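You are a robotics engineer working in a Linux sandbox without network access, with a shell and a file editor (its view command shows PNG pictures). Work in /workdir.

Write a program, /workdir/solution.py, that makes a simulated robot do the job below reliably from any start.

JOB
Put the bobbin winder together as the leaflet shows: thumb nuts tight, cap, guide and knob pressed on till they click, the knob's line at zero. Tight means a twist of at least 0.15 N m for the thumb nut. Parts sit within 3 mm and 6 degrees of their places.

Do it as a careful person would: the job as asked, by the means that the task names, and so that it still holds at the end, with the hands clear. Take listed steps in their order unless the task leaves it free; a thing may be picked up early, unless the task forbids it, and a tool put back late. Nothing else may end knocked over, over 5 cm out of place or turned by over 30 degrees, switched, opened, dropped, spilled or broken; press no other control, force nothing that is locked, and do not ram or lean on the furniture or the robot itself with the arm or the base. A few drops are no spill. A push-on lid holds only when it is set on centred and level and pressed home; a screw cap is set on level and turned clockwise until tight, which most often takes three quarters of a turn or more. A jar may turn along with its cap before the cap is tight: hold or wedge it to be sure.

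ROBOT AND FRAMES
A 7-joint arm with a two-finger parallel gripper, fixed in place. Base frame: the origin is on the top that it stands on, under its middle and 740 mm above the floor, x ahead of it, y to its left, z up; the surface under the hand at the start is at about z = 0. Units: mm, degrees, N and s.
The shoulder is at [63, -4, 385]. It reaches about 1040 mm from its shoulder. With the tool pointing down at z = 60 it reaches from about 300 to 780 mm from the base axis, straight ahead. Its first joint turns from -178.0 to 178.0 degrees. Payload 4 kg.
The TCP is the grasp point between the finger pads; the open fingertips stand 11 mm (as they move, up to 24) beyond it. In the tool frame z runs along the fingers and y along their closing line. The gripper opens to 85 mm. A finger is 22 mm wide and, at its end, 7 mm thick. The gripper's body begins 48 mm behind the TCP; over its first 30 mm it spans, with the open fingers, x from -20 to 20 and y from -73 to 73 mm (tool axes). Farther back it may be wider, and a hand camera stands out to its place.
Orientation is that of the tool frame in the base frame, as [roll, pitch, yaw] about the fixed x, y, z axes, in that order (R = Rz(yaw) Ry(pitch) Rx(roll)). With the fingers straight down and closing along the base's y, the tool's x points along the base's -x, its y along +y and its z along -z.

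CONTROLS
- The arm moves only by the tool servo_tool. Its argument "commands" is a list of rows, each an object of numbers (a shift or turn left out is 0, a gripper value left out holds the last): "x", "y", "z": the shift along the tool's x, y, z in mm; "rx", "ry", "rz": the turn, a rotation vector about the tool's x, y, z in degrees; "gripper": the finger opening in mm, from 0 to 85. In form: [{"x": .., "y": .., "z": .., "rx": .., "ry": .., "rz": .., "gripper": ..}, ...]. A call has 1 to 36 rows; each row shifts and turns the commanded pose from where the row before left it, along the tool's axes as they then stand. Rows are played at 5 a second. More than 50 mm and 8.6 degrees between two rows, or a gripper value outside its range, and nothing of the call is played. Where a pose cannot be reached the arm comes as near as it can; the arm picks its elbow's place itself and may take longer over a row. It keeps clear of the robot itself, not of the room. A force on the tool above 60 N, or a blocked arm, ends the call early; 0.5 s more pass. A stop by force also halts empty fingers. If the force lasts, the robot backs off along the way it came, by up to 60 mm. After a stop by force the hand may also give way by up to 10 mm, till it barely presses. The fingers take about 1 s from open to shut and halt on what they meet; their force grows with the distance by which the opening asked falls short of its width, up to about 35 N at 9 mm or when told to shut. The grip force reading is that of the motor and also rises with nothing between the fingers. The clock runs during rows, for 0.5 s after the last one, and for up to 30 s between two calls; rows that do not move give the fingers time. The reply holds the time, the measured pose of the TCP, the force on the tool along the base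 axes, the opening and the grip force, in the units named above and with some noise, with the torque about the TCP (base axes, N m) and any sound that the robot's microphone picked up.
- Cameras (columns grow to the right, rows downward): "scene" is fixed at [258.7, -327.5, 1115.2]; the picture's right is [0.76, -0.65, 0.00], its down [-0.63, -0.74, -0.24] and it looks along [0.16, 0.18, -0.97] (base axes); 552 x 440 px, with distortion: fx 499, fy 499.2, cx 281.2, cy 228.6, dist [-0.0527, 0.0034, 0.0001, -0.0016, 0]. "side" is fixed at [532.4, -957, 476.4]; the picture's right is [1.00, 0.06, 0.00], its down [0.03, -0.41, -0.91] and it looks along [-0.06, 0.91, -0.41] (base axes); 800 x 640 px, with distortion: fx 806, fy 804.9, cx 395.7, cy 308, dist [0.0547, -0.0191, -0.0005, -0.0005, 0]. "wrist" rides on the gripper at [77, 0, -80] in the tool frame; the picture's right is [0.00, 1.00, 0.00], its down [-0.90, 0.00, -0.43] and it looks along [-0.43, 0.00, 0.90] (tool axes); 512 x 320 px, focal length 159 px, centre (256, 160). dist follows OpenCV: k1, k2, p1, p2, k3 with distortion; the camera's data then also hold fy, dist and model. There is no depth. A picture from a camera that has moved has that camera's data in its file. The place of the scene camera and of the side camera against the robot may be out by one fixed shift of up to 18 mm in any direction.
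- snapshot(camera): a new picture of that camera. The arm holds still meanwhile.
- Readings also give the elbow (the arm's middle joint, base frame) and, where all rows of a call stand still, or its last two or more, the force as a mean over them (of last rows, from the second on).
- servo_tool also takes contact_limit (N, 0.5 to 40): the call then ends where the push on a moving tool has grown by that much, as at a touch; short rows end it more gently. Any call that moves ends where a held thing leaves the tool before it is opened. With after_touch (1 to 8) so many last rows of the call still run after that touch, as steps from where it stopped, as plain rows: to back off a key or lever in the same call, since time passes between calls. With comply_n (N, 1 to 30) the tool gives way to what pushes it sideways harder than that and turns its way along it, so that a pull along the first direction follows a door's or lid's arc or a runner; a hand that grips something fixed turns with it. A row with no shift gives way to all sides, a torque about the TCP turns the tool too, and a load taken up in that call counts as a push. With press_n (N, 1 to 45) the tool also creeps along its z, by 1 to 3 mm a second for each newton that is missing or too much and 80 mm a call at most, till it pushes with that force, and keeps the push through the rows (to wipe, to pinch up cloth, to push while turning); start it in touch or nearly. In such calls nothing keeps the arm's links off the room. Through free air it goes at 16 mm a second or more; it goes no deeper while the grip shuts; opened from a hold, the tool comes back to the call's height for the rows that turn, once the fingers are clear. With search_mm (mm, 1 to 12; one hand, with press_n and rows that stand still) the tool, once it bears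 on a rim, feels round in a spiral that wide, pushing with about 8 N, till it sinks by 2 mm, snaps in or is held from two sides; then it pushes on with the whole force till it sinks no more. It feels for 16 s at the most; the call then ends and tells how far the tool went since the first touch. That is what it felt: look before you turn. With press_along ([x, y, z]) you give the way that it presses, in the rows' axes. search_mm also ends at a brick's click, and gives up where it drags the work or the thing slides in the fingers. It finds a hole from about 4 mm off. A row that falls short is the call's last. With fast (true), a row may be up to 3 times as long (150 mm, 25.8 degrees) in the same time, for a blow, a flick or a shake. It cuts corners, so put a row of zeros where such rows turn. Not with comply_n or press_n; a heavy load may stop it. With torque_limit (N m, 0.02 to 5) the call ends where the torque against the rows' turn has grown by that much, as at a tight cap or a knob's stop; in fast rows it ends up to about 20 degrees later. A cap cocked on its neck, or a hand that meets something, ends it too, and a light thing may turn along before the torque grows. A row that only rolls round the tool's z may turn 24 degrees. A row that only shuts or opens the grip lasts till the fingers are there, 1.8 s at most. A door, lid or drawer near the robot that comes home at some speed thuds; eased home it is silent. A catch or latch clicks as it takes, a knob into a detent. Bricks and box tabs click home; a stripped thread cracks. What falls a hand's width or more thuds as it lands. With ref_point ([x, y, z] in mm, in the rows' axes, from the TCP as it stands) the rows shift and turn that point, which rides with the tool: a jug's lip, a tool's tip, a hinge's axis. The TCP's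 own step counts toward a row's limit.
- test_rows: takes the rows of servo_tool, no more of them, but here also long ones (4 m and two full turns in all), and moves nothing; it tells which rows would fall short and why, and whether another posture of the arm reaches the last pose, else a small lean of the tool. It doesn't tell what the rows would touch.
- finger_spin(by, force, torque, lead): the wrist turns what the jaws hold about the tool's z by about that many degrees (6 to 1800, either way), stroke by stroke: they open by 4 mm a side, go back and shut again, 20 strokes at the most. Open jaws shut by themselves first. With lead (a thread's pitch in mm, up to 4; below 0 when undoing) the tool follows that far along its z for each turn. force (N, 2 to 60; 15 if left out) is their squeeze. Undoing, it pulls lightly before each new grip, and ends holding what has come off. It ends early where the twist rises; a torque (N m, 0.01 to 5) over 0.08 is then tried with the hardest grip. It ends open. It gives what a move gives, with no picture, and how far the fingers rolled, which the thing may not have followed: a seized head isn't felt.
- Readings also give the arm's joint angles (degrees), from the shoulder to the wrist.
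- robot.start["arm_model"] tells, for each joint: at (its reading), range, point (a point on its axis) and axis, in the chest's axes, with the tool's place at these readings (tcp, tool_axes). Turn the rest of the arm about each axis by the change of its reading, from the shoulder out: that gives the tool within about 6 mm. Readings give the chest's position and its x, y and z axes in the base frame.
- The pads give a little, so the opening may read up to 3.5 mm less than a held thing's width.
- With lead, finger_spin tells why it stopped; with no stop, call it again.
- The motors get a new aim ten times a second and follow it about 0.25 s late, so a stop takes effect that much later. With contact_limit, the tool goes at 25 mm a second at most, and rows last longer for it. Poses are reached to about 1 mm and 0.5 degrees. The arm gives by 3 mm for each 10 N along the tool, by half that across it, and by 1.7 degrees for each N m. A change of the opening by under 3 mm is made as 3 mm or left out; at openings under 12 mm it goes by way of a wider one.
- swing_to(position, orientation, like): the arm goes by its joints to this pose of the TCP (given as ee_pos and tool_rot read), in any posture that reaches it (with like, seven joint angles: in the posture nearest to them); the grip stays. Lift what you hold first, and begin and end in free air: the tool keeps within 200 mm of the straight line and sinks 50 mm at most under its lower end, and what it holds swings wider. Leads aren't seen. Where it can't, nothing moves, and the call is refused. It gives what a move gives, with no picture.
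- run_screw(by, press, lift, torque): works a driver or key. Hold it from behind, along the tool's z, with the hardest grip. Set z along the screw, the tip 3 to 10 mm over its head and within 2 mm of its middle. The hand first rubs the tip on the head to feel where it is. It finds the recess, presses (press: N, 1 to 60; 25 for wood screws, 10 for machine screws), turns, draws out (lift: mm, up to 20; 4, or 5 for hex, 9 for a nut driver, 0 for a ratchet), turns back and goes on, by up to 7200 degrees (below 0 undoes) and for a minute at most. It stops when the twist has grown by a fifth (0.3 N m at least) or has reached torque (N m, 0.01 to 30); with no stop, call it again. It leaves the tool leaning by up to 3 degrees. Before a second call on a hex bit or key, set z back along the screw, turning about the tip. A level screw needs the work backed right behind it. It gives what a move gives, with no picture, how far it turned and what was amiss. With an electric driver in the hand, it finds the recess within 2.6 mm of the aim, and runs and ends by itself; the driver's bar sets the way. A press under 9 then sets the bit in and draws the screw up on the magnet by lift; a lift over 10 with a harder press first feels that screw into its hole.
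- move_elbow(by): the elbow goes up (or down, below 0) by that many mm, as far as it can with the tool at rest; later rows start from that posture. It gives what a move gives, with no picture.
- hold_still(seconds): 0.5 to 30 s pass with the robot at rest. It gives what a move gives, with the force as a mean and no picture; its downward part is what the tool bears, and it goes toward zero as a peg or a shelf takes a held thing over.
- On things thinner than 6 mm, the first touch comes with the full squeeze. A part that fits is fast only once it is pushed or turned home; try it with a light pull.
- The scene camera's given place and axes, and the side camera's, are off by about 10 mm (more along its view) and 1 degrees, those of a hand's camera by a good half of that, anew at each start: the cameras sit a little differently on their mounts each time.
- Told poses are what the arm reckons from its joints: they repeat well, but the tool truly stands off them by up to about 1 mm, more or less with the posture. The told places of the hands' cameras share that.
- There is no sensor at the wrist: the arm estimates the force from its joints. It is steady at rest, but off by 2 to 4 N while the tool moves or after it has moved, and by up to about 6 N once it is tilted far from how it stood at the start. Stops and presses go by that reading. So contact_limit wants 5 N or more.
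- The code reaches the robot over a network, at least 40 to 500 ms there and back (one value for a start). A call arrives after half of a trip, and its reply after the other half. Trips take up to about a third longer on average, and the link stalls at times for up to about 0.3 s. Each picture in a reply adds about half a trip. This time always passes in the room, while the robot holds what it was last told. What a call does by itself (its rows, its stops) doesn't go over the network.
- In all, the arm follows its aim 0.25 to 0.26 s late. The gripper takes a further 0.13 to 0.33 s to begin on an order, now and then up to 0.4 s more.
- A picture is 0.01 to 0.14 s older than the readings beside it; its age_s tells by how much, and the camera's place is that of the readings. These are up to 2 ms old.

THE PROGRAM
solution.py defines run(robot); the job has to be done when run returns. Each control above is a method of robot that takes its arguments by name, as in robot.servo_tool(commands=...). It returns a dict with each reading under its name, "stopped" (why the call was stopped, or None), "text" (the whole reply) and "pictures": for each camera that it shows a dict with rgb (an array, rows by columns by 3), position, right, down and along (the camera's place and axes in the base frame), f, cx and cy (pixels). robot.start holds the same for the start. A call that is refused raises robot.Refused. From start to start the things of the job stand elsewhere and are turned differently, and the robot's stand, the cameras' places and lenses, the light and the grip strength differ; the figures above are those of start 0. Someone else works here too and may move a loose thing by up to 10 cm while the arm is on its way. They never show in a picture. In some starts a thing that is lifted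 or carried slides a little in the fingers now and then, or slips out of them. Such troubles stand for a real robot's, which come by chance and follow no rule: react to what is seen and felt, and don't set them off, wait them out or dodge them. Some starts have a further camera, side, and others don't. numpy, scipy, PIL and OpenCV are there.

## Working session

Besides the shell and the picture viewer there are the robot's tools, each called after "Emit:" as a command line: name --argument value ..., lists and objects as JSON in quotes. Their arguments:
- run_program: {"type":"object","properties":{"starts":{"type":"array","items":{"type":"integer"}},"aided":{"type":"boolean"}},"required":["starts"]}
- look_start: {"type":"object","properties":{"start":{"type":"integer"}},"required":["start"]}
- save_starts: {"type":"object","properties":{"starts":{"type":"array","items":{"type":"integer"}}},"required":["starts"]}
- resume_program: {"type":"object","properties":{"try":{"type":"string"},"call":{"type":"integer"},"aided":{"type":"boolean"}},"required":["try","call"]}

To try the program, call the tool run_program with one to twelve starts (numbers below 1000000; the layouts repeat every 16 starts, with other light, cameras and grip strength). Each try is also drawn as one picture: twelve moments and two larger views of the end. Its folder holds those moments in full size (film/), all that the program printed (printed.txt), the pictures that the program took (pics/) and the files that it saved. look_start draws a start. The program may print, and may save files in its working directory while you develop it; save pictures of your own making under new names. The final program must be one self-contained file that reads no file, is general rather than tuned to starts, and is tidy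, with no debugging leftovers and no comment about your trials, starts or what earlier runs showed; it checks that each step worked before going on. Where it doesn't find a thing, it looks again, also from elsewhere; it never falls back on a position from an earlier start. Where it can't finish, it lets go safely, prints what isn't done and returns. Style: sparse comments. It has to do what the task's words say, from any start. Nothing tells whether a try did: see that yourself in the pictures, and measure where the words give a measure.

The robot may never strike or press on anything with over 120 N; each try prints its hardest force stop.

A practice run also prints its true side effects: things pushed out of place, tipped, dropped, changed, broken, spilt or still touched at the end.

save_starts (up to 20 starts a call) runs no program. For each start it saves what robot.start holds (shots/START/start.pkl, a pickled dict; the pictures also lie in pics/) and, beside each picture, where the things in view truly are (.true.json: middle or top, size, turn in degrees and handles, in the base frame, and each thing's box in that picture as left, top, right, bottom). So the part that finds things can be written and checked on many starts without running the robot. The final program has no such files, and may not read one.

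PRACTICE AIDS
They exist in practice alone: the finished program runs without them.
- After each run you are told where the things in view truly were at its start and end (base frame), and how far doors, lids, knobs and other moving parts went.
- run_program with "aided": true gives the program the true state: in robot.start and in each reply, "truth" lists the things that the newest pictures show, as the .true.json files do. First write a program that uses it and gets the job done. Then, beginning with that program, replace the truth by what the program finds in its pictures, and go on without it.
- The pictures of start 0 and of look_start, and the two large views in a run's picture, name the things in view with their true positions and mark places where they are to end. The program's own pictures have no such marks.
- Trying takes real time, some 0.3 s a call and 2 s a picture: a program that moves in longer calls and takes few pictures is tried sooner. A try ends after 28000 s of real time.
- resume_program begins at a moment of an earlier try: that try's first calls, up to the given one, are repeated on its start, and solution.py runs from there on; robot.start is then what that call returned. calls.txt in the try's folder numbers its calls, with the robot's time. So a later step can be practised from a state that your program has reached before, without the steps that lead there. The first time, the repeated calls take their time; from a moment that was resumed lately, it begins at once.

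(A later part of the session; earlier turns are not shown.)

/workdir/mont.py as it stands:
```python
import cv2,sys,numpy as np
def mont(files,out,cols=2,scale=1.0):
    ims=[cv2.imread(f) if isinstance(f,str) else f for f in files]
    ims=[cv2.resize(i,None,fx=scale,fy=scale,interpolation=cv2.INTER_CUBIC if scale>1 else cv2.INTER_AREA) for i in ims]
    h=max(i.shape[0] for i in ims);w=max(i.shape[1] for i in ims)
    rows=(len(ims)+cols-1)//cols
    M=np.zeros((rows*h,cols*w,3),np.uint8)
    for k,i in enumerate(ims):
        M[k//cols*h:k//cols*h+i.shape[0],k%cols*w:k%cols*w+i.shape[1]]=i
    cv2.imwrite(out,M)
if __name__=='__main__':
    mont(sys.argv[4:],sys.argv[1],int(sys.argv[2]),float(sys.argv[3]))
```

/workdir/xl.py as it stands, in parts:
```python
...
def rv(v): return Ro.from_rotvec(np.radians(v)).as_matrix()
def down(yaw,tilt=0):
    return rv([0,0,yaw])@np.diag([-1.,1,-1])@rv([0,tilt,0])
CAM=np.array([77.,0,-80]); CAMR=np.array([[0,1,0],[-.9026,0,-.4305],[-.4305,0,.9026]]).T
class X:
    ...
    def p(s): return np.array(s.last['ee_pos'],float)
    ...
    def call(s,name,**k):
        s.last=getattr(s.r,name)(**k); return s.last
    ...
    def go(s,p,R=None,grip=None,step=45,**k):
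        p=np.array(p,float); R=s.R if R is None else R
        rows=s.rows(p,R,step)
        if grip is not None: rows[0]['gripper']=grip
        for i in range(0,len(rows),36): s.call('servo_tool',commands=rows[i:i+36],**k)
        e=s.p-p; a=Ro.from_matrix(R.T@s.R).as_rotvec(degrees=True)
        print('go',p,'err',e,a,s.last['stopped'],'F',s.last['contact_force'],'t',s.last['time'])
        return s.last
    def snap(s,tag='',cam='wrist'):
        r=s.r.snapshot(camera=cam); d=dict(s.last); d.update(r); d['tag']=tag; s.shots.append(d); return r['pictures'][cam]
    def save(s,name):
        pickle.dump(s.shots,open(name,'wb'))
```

View /workdir/v/a.png

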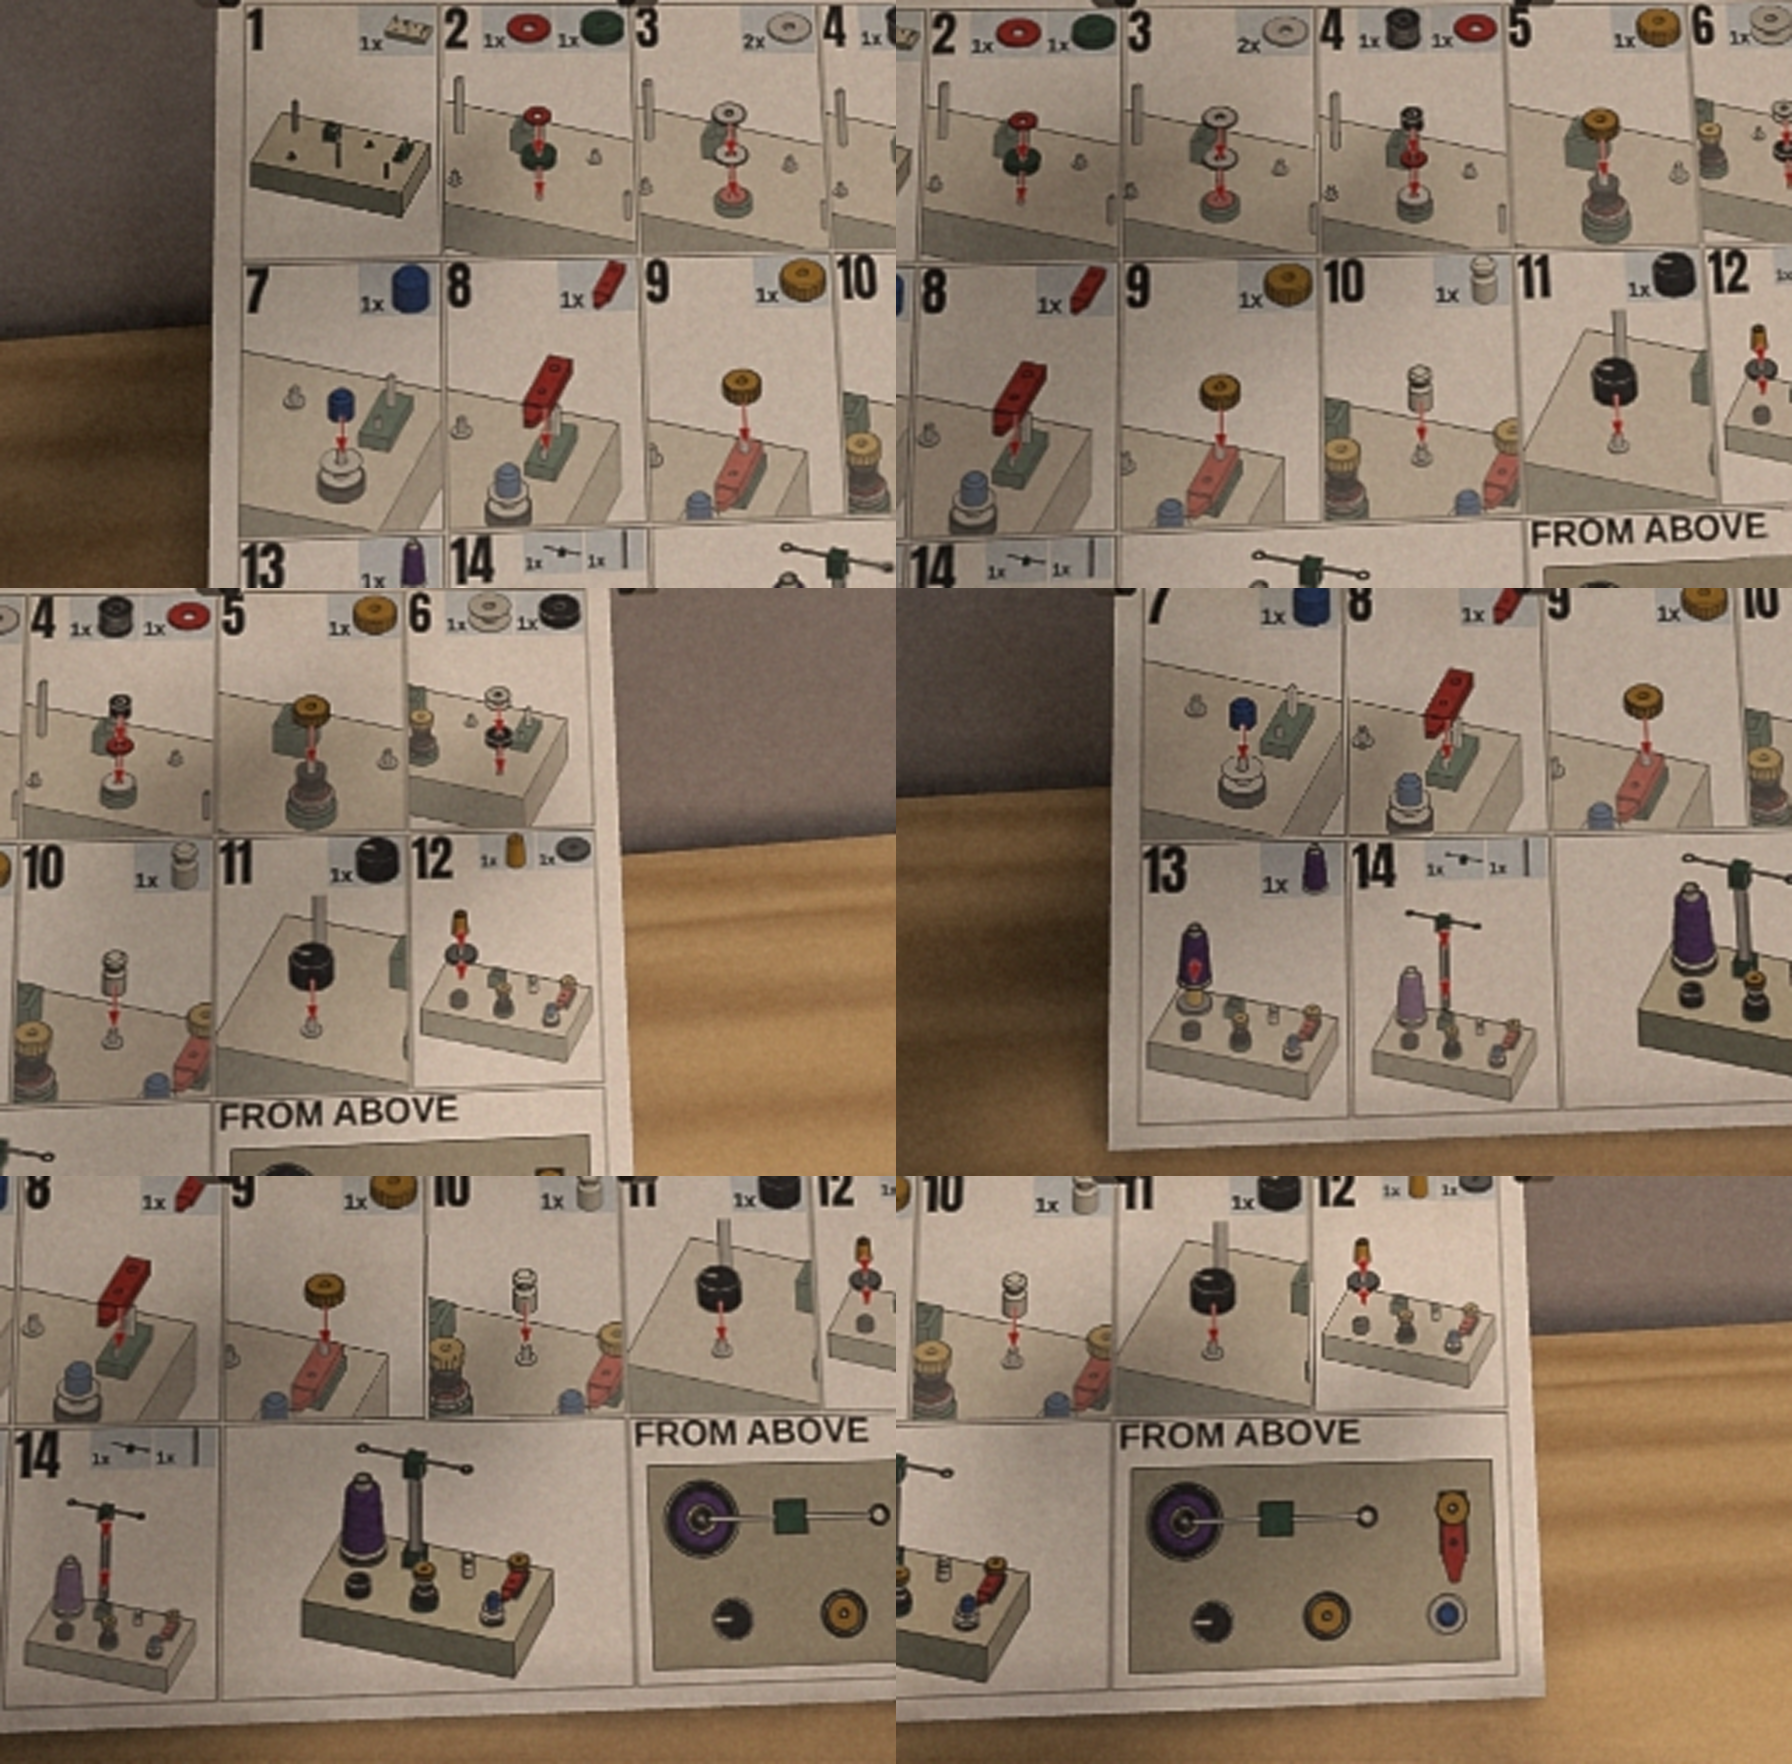

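View /workdir/v/b.png

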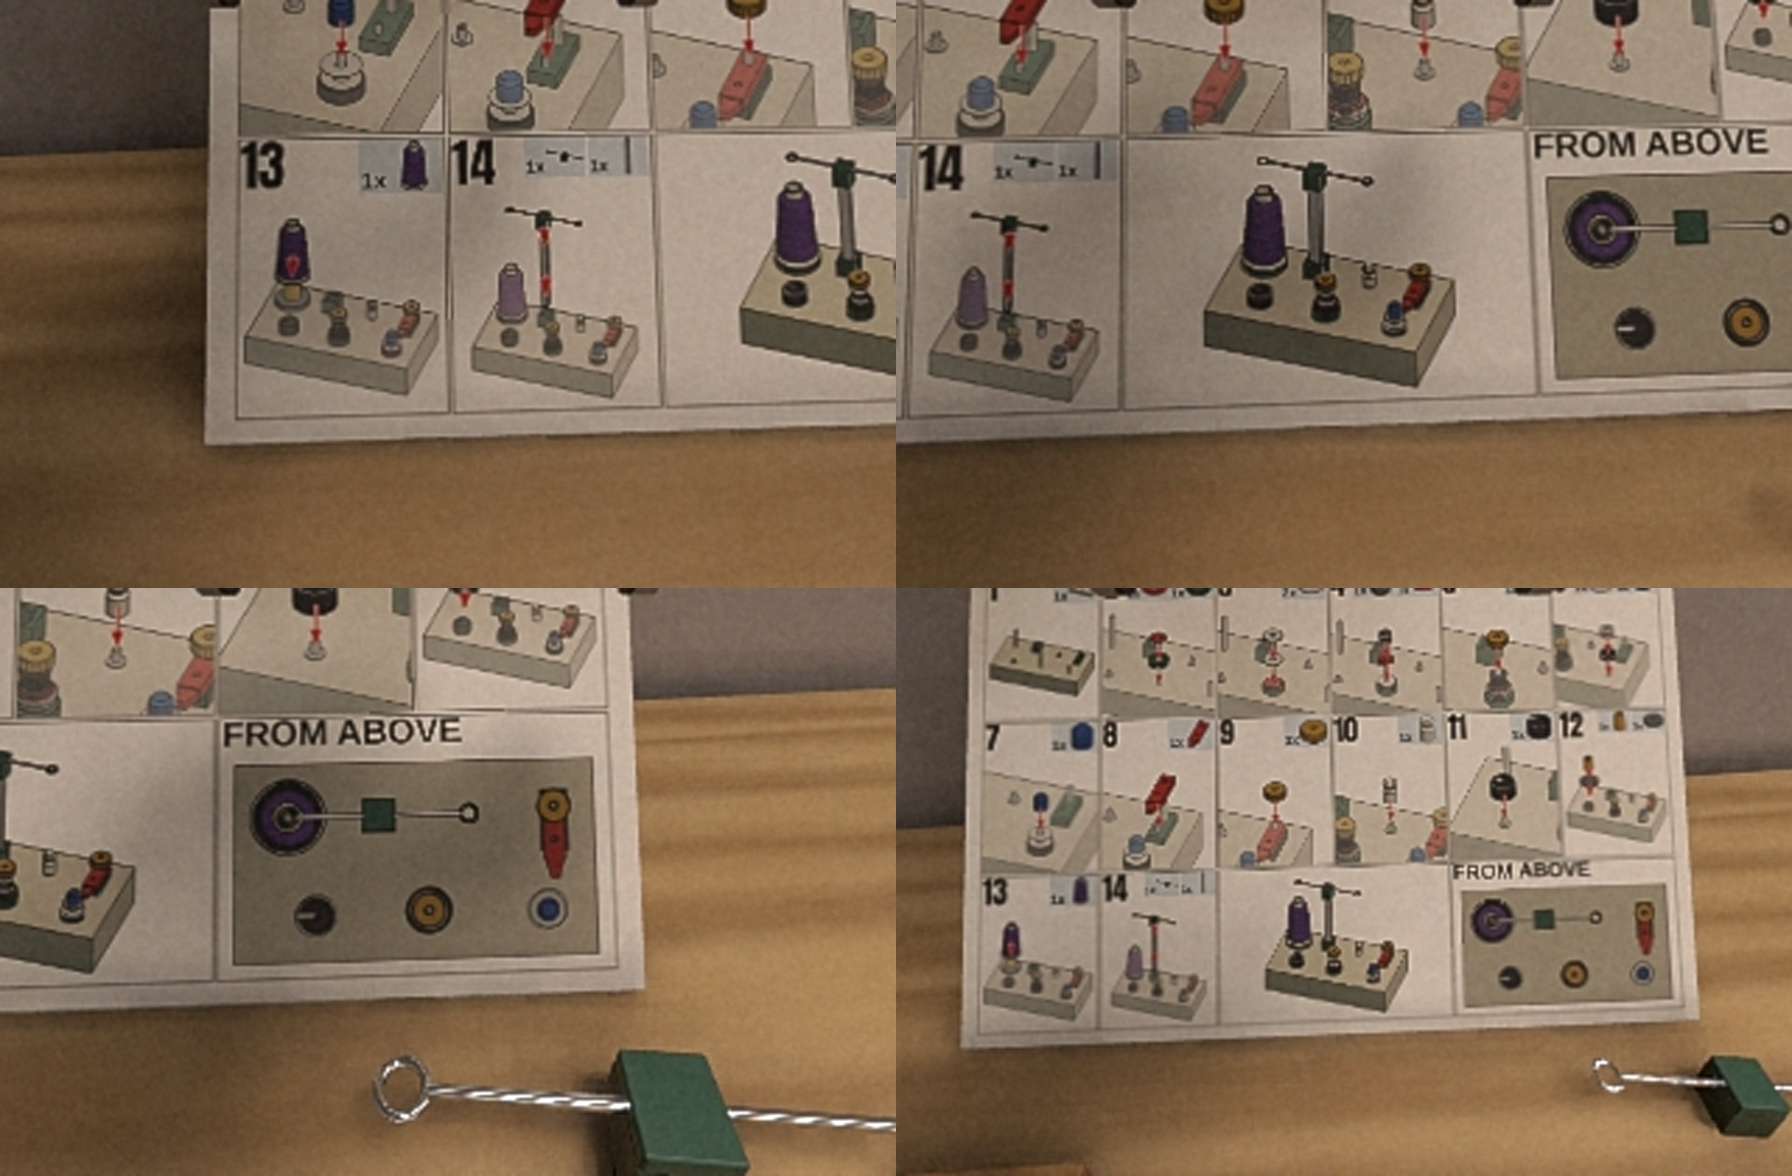

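```bash
cd /workdir; cat > t1.py <<'E'
import pickle,numpy as np,cv2
d=pickle.load(open('shots/16/start.pkl','rb'))
def ray(p,u,v):
    K=np.array([[p['f'],0,p['cx']],[0,p.get('fy',p['f']),p['cy']],[0,0,1]])
    x,y=cv2.undistortPoints(np.array([[[u,v]]],float),K,np.array(p.get('dist',[0]*5),float)).ravel()
    r=x*p['right']+y*p['down']+p['along']
    return p['position'],r/np.linalg.norm(r)
def pl(u,v,z):
    o,r=ray(d['pictures']['scene'],u,v); return (o+r*(z-o[2])/r[2]).round()
print('knob',pl(483,216,10),'guide',pl(167,284,8),'nut2',pl(174,332,7),'bobbin',pl(187,255,6),'nut',pl(408,254,7),'base',pl(356,230,5))
d=pickle.load(open('shots/32/start.pkl','rb'))
print('cap',pl(211,189,8),'knob',pl(479,234,10),'guide',pl(157,270,8),'nut2',pl(158,320,7),'bobbin',pl(181,244,6),'nut',pl(402,265,7),'base',pl(352,235,5))
E
python3 t1.py
python3 - <<'E'
import cv2
from mont import mont
a=cv2.imread('/workdir/shots/1/pics/000_side.png')[40:240,400:600]
b=cv2.imread('/workdir/shots/7/pics/000_side.png')[0:200,190:390]
c=cv2.imread('/workdir/shots/15/pics/000_side.png')[0:200,400:600]
d=cv2.imread('/workdir/shots/5/pics/000_side.png')[0:200,330:530]
e=cv2.imread('/workdir/shots/10/pics/000_side.png')[200:400,100:300]
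f=cv2.imread('/workdir/shots/15/pics/000_side.png')[230:430,50:250]
mont([a,b,c,d,e,f],'/workdir/v/a.png',3,2.5)
E
```

```text
knob [ 12. 331.  10.] guide [ 641. -227.    8.] nut2 [ 725. -137.    7.] bobbin [ 552. -234.    6.] nut [215. 225.   7.] base [240.  80.   5.]
cap [ 405. -305.    8.] knob [ 31. 315.  10.] guide [ 657. -252.    8.] nut2 [ 743. -159.    7.] bobbin [ 568. -256.    6.] nut [233. 210.   7.] base [254.  63.   5.]
```

View /workdir/v/a.png

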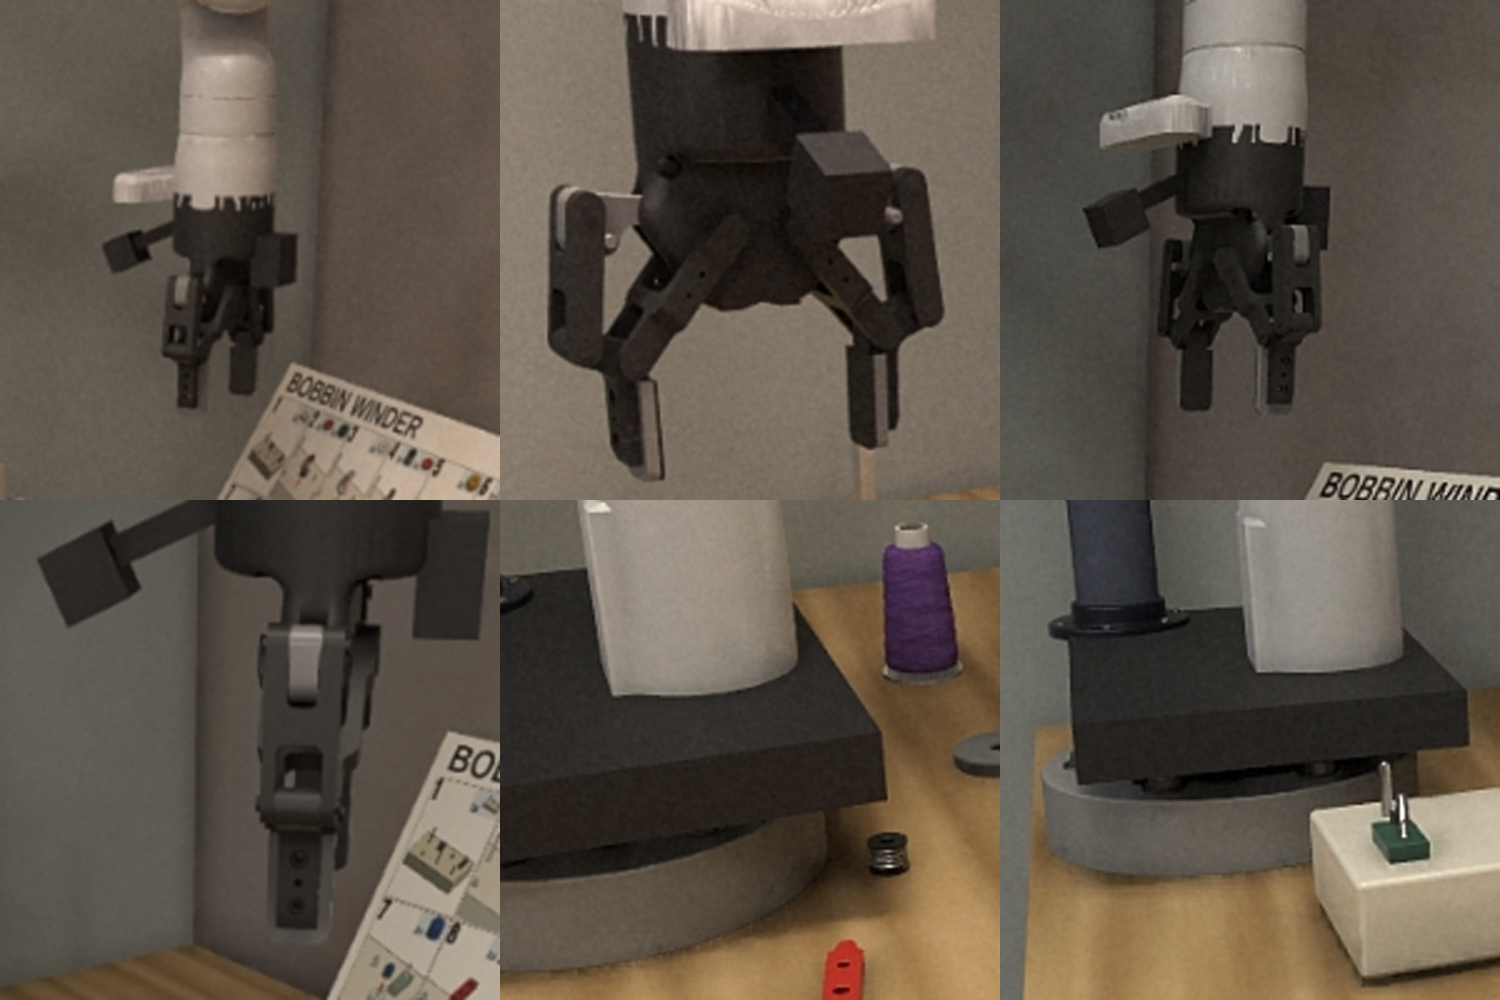

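```bash
cd /workdir; cat > solution.py <<'E'
import sys,os
sys.path.insert(0,'/workdir')
from xl import *
def run(robot):
    x=X(robot)
    def az(p): return np.degrees(np.arctan2(p[1],p[0]-60))
    r=x.call('swing_to',position=[420,100,330],orientation=[180,0,15],like=[-15,20,0,100,0,60,0]); print(r['text'])
    cur=[180+15.]
    def view(tgt,yaw,dist,tilt=0,tag='',via=None):
        # optical axis through tgt
        R=down(yaw,tilt); c=np.array(tgt)-R@CAMR[:,2]*dist; p=c-R@CAM
        move(p,yaw,tilt,via); x.snap(tag)
    def move(p,yaw,tilt=0,via=None):
        if via:
            x.go([x.p[0],x.p[1],max(via,x.p[2])]); 
        while abs(yaw-cur[0])>120:
            cur[0]+=np.sign(yaw-cur[0])*100; x.go(x.p,down(cur[0]))
        if via: x.go([p[0],p[1],max(via,p[2])],down(yaw,tilt))
        x.go(p,down(yaw,tilt)); cur[0]=yaw
        x.call('hold_still',seconds=0.5)
        print('   q',x.last['joint angles'],x.last["joints allow a turn about the tool's z of"] if "joints allow a turn about the tool's z of" in x.last else '')
    H=np.array([469,-42,48.]); Rh=rv([0,0,-60])
    for yaw in (180,135,90,45,15,225,270,315):
        view(H,yaw,230,0,'H')
    for yaw,t in ((300,25),(210,25),(120,25),(30,25),(30,-20),(120,-20),(210,-20),(300,-20)):
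        view(H,yaw,240,t,'H')
    for yaw in (300,210,120,30):
        for a in (-80,0,80):
            view(H+Rh@[a,0,20],yaw,180,0,'Hc')
    move([330,-150,200],150)
    for g in (85,60,40,25,14,0):
        x.call('servo_tool',commands=[{'gripper':g}]); x.call('hold_still',seconds=0.5); print(g,x.last['finger_gap'],x.last['gripper_force']); x.snap('grip')
    x.call('servo_tool',commands=[{'gripper':85}])
    parts={'base':(259,50,10),'lever':(390,-186,10),'cap':(403,-311,18),'collar':(645,-422,10),'bobbin':(566,-261,11),'guide':(655,-256,16),'nut2':(741,-163,14),'bar':(643,-13,27),
      'w1':(388,210,27),'d1':(348,254,27),'nut':(237,193,14),'holder':(227,459,42),'knob':(35,300,20),'cone':(195,274,100)}
    for n,(a,b,h) in parts.items():
        y0=az((a,b))+180
        if n=='bar': y0=90
        if n in('w1','d1'): y0=130
        if n=='holder': y0=300
        if n=='knob': y0=330
        if n=='cone': y0=150
        view([a,b,h/2],y0,135+h*.55,0,n,via=220)
        if n in('base','lever','cap','bobbin','guide'):
            view([a,b,h/2],y0+90,135+h*.55,0,n,via=180)
    x.save('close.pkl')
E
```

```text
(no output)
```

Emit:
run_program --starts '[0]'

```text
start 0: the program ran to its end; ended at 246 s after 204 calls; force stops 0; side effects: none; picture: runs/006_start0/film.png
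truly, at the start (base frame, mm): winder housing middle [469.0, -42.0, 58.0], turned -60.0 degrees; tension base middle [259.0, 50.0, 5.0], turned 10.0 degrees; felt washer middle [308.0, 298.0, 26.0], turned -48.0 degrees; tension disc middle [268.0, 343.0, 26.0], turned -48.0 degrees; tension disc middle [348.0, 254.0, 26.0], turned -48.0 degrees; felt washer middle [388.0, 210.0, 26.0], turned -48.0 degrees; tension spring middle [93.0, 229.0, 8.0], turned -38.0 degrees; stop lever middle [390.0, -186.0, 5.0], turned 74.0 degrees; drive collar middle [645.0, -422.0, 5.0], turned 98.0 degrees; empty bobbin middle [566.0, -261.0, 6.0], turned -62.0 degrees; felt pad middle [216.0, -55.0, 5.0], turned -105.0 degrees; cone holder middle [227.0, 459.0, 21.0], turned -94.0 degrees; quilting thread cone middle [195.0, 274.0, 50.0], turned 43.0 degrees; square mast middle [234.0, 380.0, 89.0], turned -48.0 degrees; eyelet bar middle [643.0, -13.0, 14.0], turned -55.0 degrees; thumb nut middle [237.0, 193.0, 7.0], turned 100.0 degrees
truly, at the end (base frame, mm): winder housing middle [469.0, -42.0, 58.0], turned -60.0 degrees; tension base middle [259.0, 50.0, 5.0], turned 10.0 degrees; felt washer middle [308.0, 298.0, 26.0], turned -48.0 degrees; tension disc middle [268.0, 343.0, 26.0], turned -48.0 degrees; tension disc middle [348.0, 254.0, 26.0], turned -48.0 degrees; felt washer middle [388.0, 210.0, 26.0], turned -48.0 degrees; tension spring middle [93.0, 229.0, 8.0], turned -38.0 degrees; stop lever middle [390.0, -186.0, 5.0], turned 74.0 degrees; drive collar middle [645.0, -422.0, 5.0], turned 98.0 degrees; empty bobbin middle [566.0, -261.0, 6.0], turned -62.0 degrees; felt pad middle [216.0, -55.0, 5.0], turned -105.0 degrees; cone holder middle [227.0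, 459.0, 21.0], turned -94.0 degrees; quilting thread cone middle [195.0, 274.0, 50.0], turned 43.0 degrees; square mast middle [234.0, 380.0, 89.0], turned -48.0 degrees; eyelet bar middle [643.0, -13.0, 14.0], turned -55.0 degrees; thumb nut middle [153.0, 241.0, 7.0], turned 108.0 degrees
] 
go [ 726.9 -158.9  220. ] err [0.1 0.  0.1] [-0.   0.   0.1] None F [-1.5, 0.5, -0.4] t 199.0
go [643.    -0.51 220.  ] err [ 0.6  -0.19  0.1 ] [0.3 0.3 0.2] None F [-1.1, 0.3, 2.2] t 201.6
go [643.    -0.51  68.75] err [-1.5   1.41 -0.45] [-0.5 -0.   0.2] None F [-0.7, -0.9, 2.0] t 203.0
   q [-29.0, 83.3, -75.0, 74.3, -101.0, -77.8, 46.7] 
go [641.5   0.4 220. ] err [ 0.2 -1.3  0.5] [ 0.1  0.  -0. ] None F [-0.7, -0.3, 1.6] t 205.7
go [379.97 219.57 220.  ] err [-1.77 -0.37  0.6 ] [ 0.2 -0.1 -0.2] None F [-1.3, -0.1, 1.5] t 207.9
go [379.97 219.57  68.75] err [ 0.03 -0.07 -0.75] [-0.2 -0.3 -0.1] None F [-0.6, 1.2, 2.6] t 209.3
   q [-8.4, 79.1, -74.9, 116.7, -93.5, -71.6, 23.8] 
go [380.7 219.2 220. ] err [-0.1  0.3  0. ] [ 0.2 -0.   0.1] None F [-0.7, 0.6, 0.3] t 211.9
go [339.97 263.57 220.  ] err [-0.17 -0.77 -0.5 ] [-0.1  0.1  0. ] None F [-0.7, 0.6, 0.2] t 213.1
go [339.97 263.57  68.75] err [-0.37 -0.07 -0.25] [-0.2  0.  -0. ] None F [-0.8, -0.2, 2.2] t 214.6
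   q [1.0, 77.5, -73.2, 117.4, -94.0, -69.6, 14.2] 
go [339.6 263.5 220. ] err [0.2 0.  0.2] [0.1 0.1 0. ] None F [-1.9, -0.4, 1.0] t 217.4
go [226.48 181.53 220.  ] err [0.32 0.37 0.4 ] [ 0.1   0.1  -0.12] None F [-1.2, 0.6, 2.2] t 220.6
go [226.48 181.53  55.8 ] err [-1.28 -0.63  0.3 ] [ 0.2  -0.5   0.08] None F [-0.9, -0.5, 1.9] t 222.0
   q [0.9, 93.8, -83.9, 142.8, -83.1, -89.2, 83.5] 
go [225.5 180.9 220. ] err [-0.3 -0.4 -0.3] [ 0.   0.2 -0. ] None F [-0.3, 0.0, 1.2] t 224.7
go [231.47 451.26 220.  ] err [ 0.23  1.74 -1.4 ] [ 0.2 -0.2  0. ] None F [-1.6, 1.2, 1.3] t 227.3
go [231.47 451.26  83.7 ] err [-0.37 -0.86  0.1 ] [ 0.2 -0.2  0. ] None F [-1.7, 0.1, 0.3] t 228.5
   q [30.9, 91.9, -91.6, 97.9, -88.4, -91.9, 171.3] 
go [231.4 450.2 220. ] err [ 0.2 -0.8  0.8] [-0.3  0.3  0. ] None F [-3.2, 0.2, 1.0] t 231.3
go [ 47.25 292.93 220.  ] err [ 0.15 -0.13 -0.1 ] [0.1 0.  0.2] None F [0.3, -0.3, 1.9] t 233.3
go [ 47.25 292.93  61.78] err [-1.45 -0.53 -0.18] [ 0.1  0.1 -0.3] None F [-2.2, 0.6, 1.9] t 234.7
   q [45.8, 93.1, -86.0, 134.4, -84.9, -89.2, 149.9] 
go [ 46.5 293.2 220. ] err [0.3 1.  0.3] [-0.1  0.2  0.1] None F [-1.1, 0.3, 0.0] t 237.4
go [ 46.8 294.2 220.3] err [ 0.1 -0.2 -0.3] [-0.4  0.  -0. ] None F [-1.2, 1.0, 0.7] t 240.6
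go [199.15 271.6  220.  ] err [ 0.55 -0.5  -0.5 ] [-0.3 -0.4 -0. ] None F [-1.7, 0.1, 1.4] t 243.4
go [199.15 271.6  141.49] err [-1.05  0.7  -0.19] [-0.1  0.1 -0.2] None F [-0.5, 1.3, 0.5] t 244.4
   q [18.2, 54.9, -69.8, 131.0, -107.9, -53.9, 13.3]
```

```bash
cd /workdir; head -12 runs/006_start0/printed.txt; grep -A0 "   q" runs/006_start0/printed.txt | cut -c1-70| head -52 | paste - - ; grep -E "^[0-9]+ " runs/006_start0/printed.txt; cat > t1.py <<'E'
import pickle,numpy as np,cv2
from xl import *
from mont import mont
S=pickle.load(open('runs/006_start0/close.pkl','rb'))
I=lambda d:d['pictures']['wrist']['rgb'][...,::-1].copy()
mont([I(d) for d in S if d['tag']=='H'][::2]+[I(d) for d in S if d['tag']=='Hc'][:4],'v/a.png',3,1.1)
L=[]
for d in S:
    if d['tag'] not in('H','Hc','grip'):
        i=cv2.resize(I(d)[105:215,201:311],None,fx=3,fy=3,interpolation=cv2.INTER_CUBIC); cv2.putText(i,d['tag'],(5,15),0,.6,(255,255,255)); L.append(i)
mont(L,'v/b.png',5,1)
E
python3 t1.py
```

```text
time: 7.8
ee_pos: [419.7, 100.2, 329.4]
tool_rot: [-179.8, -0.1, 14.9]
contact_force: [0.1, -0.4, 1.9]
moment: [-0.04, 0.12, -0.07]
finger_gap: 85.2
gripper_force: 0.0
joint angles: [3.9, 14.4, -14.1, 105.4, 3.8, 60.6, -4.5]
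elbow: [163.0, 1.0, 793.1]
chest position: [0.2, -0.1, 384.9]
chest axes: [[1.0, 0.0, 0.0], [0.0, 1.0, 0.0], [0.0, 0.0, 1.0]]
go [491.01 -42.   175.6 ] err [ 0.29 -0.6   0.7 ] [-0.2  0.1 -0.3] None F [0.2, 1.0, 2.4] t 9.5
   q [-10.3, 34.6, -6.7, 107.2, 6.5, 38.3, 0.0] 	--
   q [-3.6, 34.1, 6.1, 108.1, -5.2, 38.2, -32.3] 	--
   q [4.0, 33.4, 18.6, 111.6, -16.8, 37.6, -64.9] 	--
   q [13.5, 33.9, 31.3, 114.7, -27.9, 38.9, -99.3] 	--
   q [20.2, 34.9, 39.0, 116.4, -33.8, 40.3, -124.5] 	--
   q [-17.1, 35.7, -19.6, 108.3, 18.4, 39.1, 31.6] 	--
   q [-24.7, 36.9, -31.6, 111.1, 29.5, 40.0, 64.9] 	--
   q [-33.9, 39.6, -43.8, 113.6, 40.1, 43.0, 100.9] 	--
   q [-46.9, 56.4, -49.3, 87.3, 21.5, 68.2, 117.0] 	--
   q [-53.1, 33.0, -37.2, 132.9, -10.0, 4.3, 62.6] 	--
   q [12.3, 30.3, -6.5, 125.4, -120.9, -32.9, 49.3] 	--
   q [-1.0, 48.9, -9.3, 81.4, -162.6, -74.8, 15.4] 	--
   q [-56.0, 34.0, -39.1, 134.4, -141.1, -7.5, 16.0] 	--
   q [-54.5, 69.3, -71.1, 85.6, -133.6, -76.5, 100.6] 	--
   q [-26.2, 73.7, -75.4, 78.2, -115.4, -98.7, 161.8] 	--
   q [-25.5, 87.3, -97.8, 97.7, -95.2, -117.5, 175.3] 	--
   q [-25.8, 87.2, -98.0, 98.7, -95.2, -117.2, 175.2] 	--
   q [-25.8, 87.2, -98.0, 99.1, -95.3, -117.1, 175.3] 	--
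   q [-26.0, 87.1, -98.0, 99.3, -95.4, -117.2, 175.3] 	--
   q [-41.0, 82.1, -95.4, 118.7, -99.6, -90.5, 131.8] 	--
   q [-48.3, 83.3, -95.3, 111.0, -98.0, -92.8, 146.8] 	--
   q [-53.2, 84.6, -95.2, 100.6, -96.3, -94.3, 162.3] 	--
   q [-41.5, 76.2, -89.6, 119.0, -101.8, -83.0, 43.6] 	--
   q [-49.3, 77.9, -89.8, 110.7, -101.6, -85.3, 58.8] 	--
   q [-54.0, 79.4, -89.3, 101.0, -100.0, -87.2, 73.2] 	--
   q [-41.0, 68.6, -82.0, 118.3, -106.2, -73.6, -43.2] 	--
85 85.2 0.0
60 60.5 0.0
40 40.3 0.0
25 25.1 0.1
14 14.3 0.0
0 0.0 25.4
```

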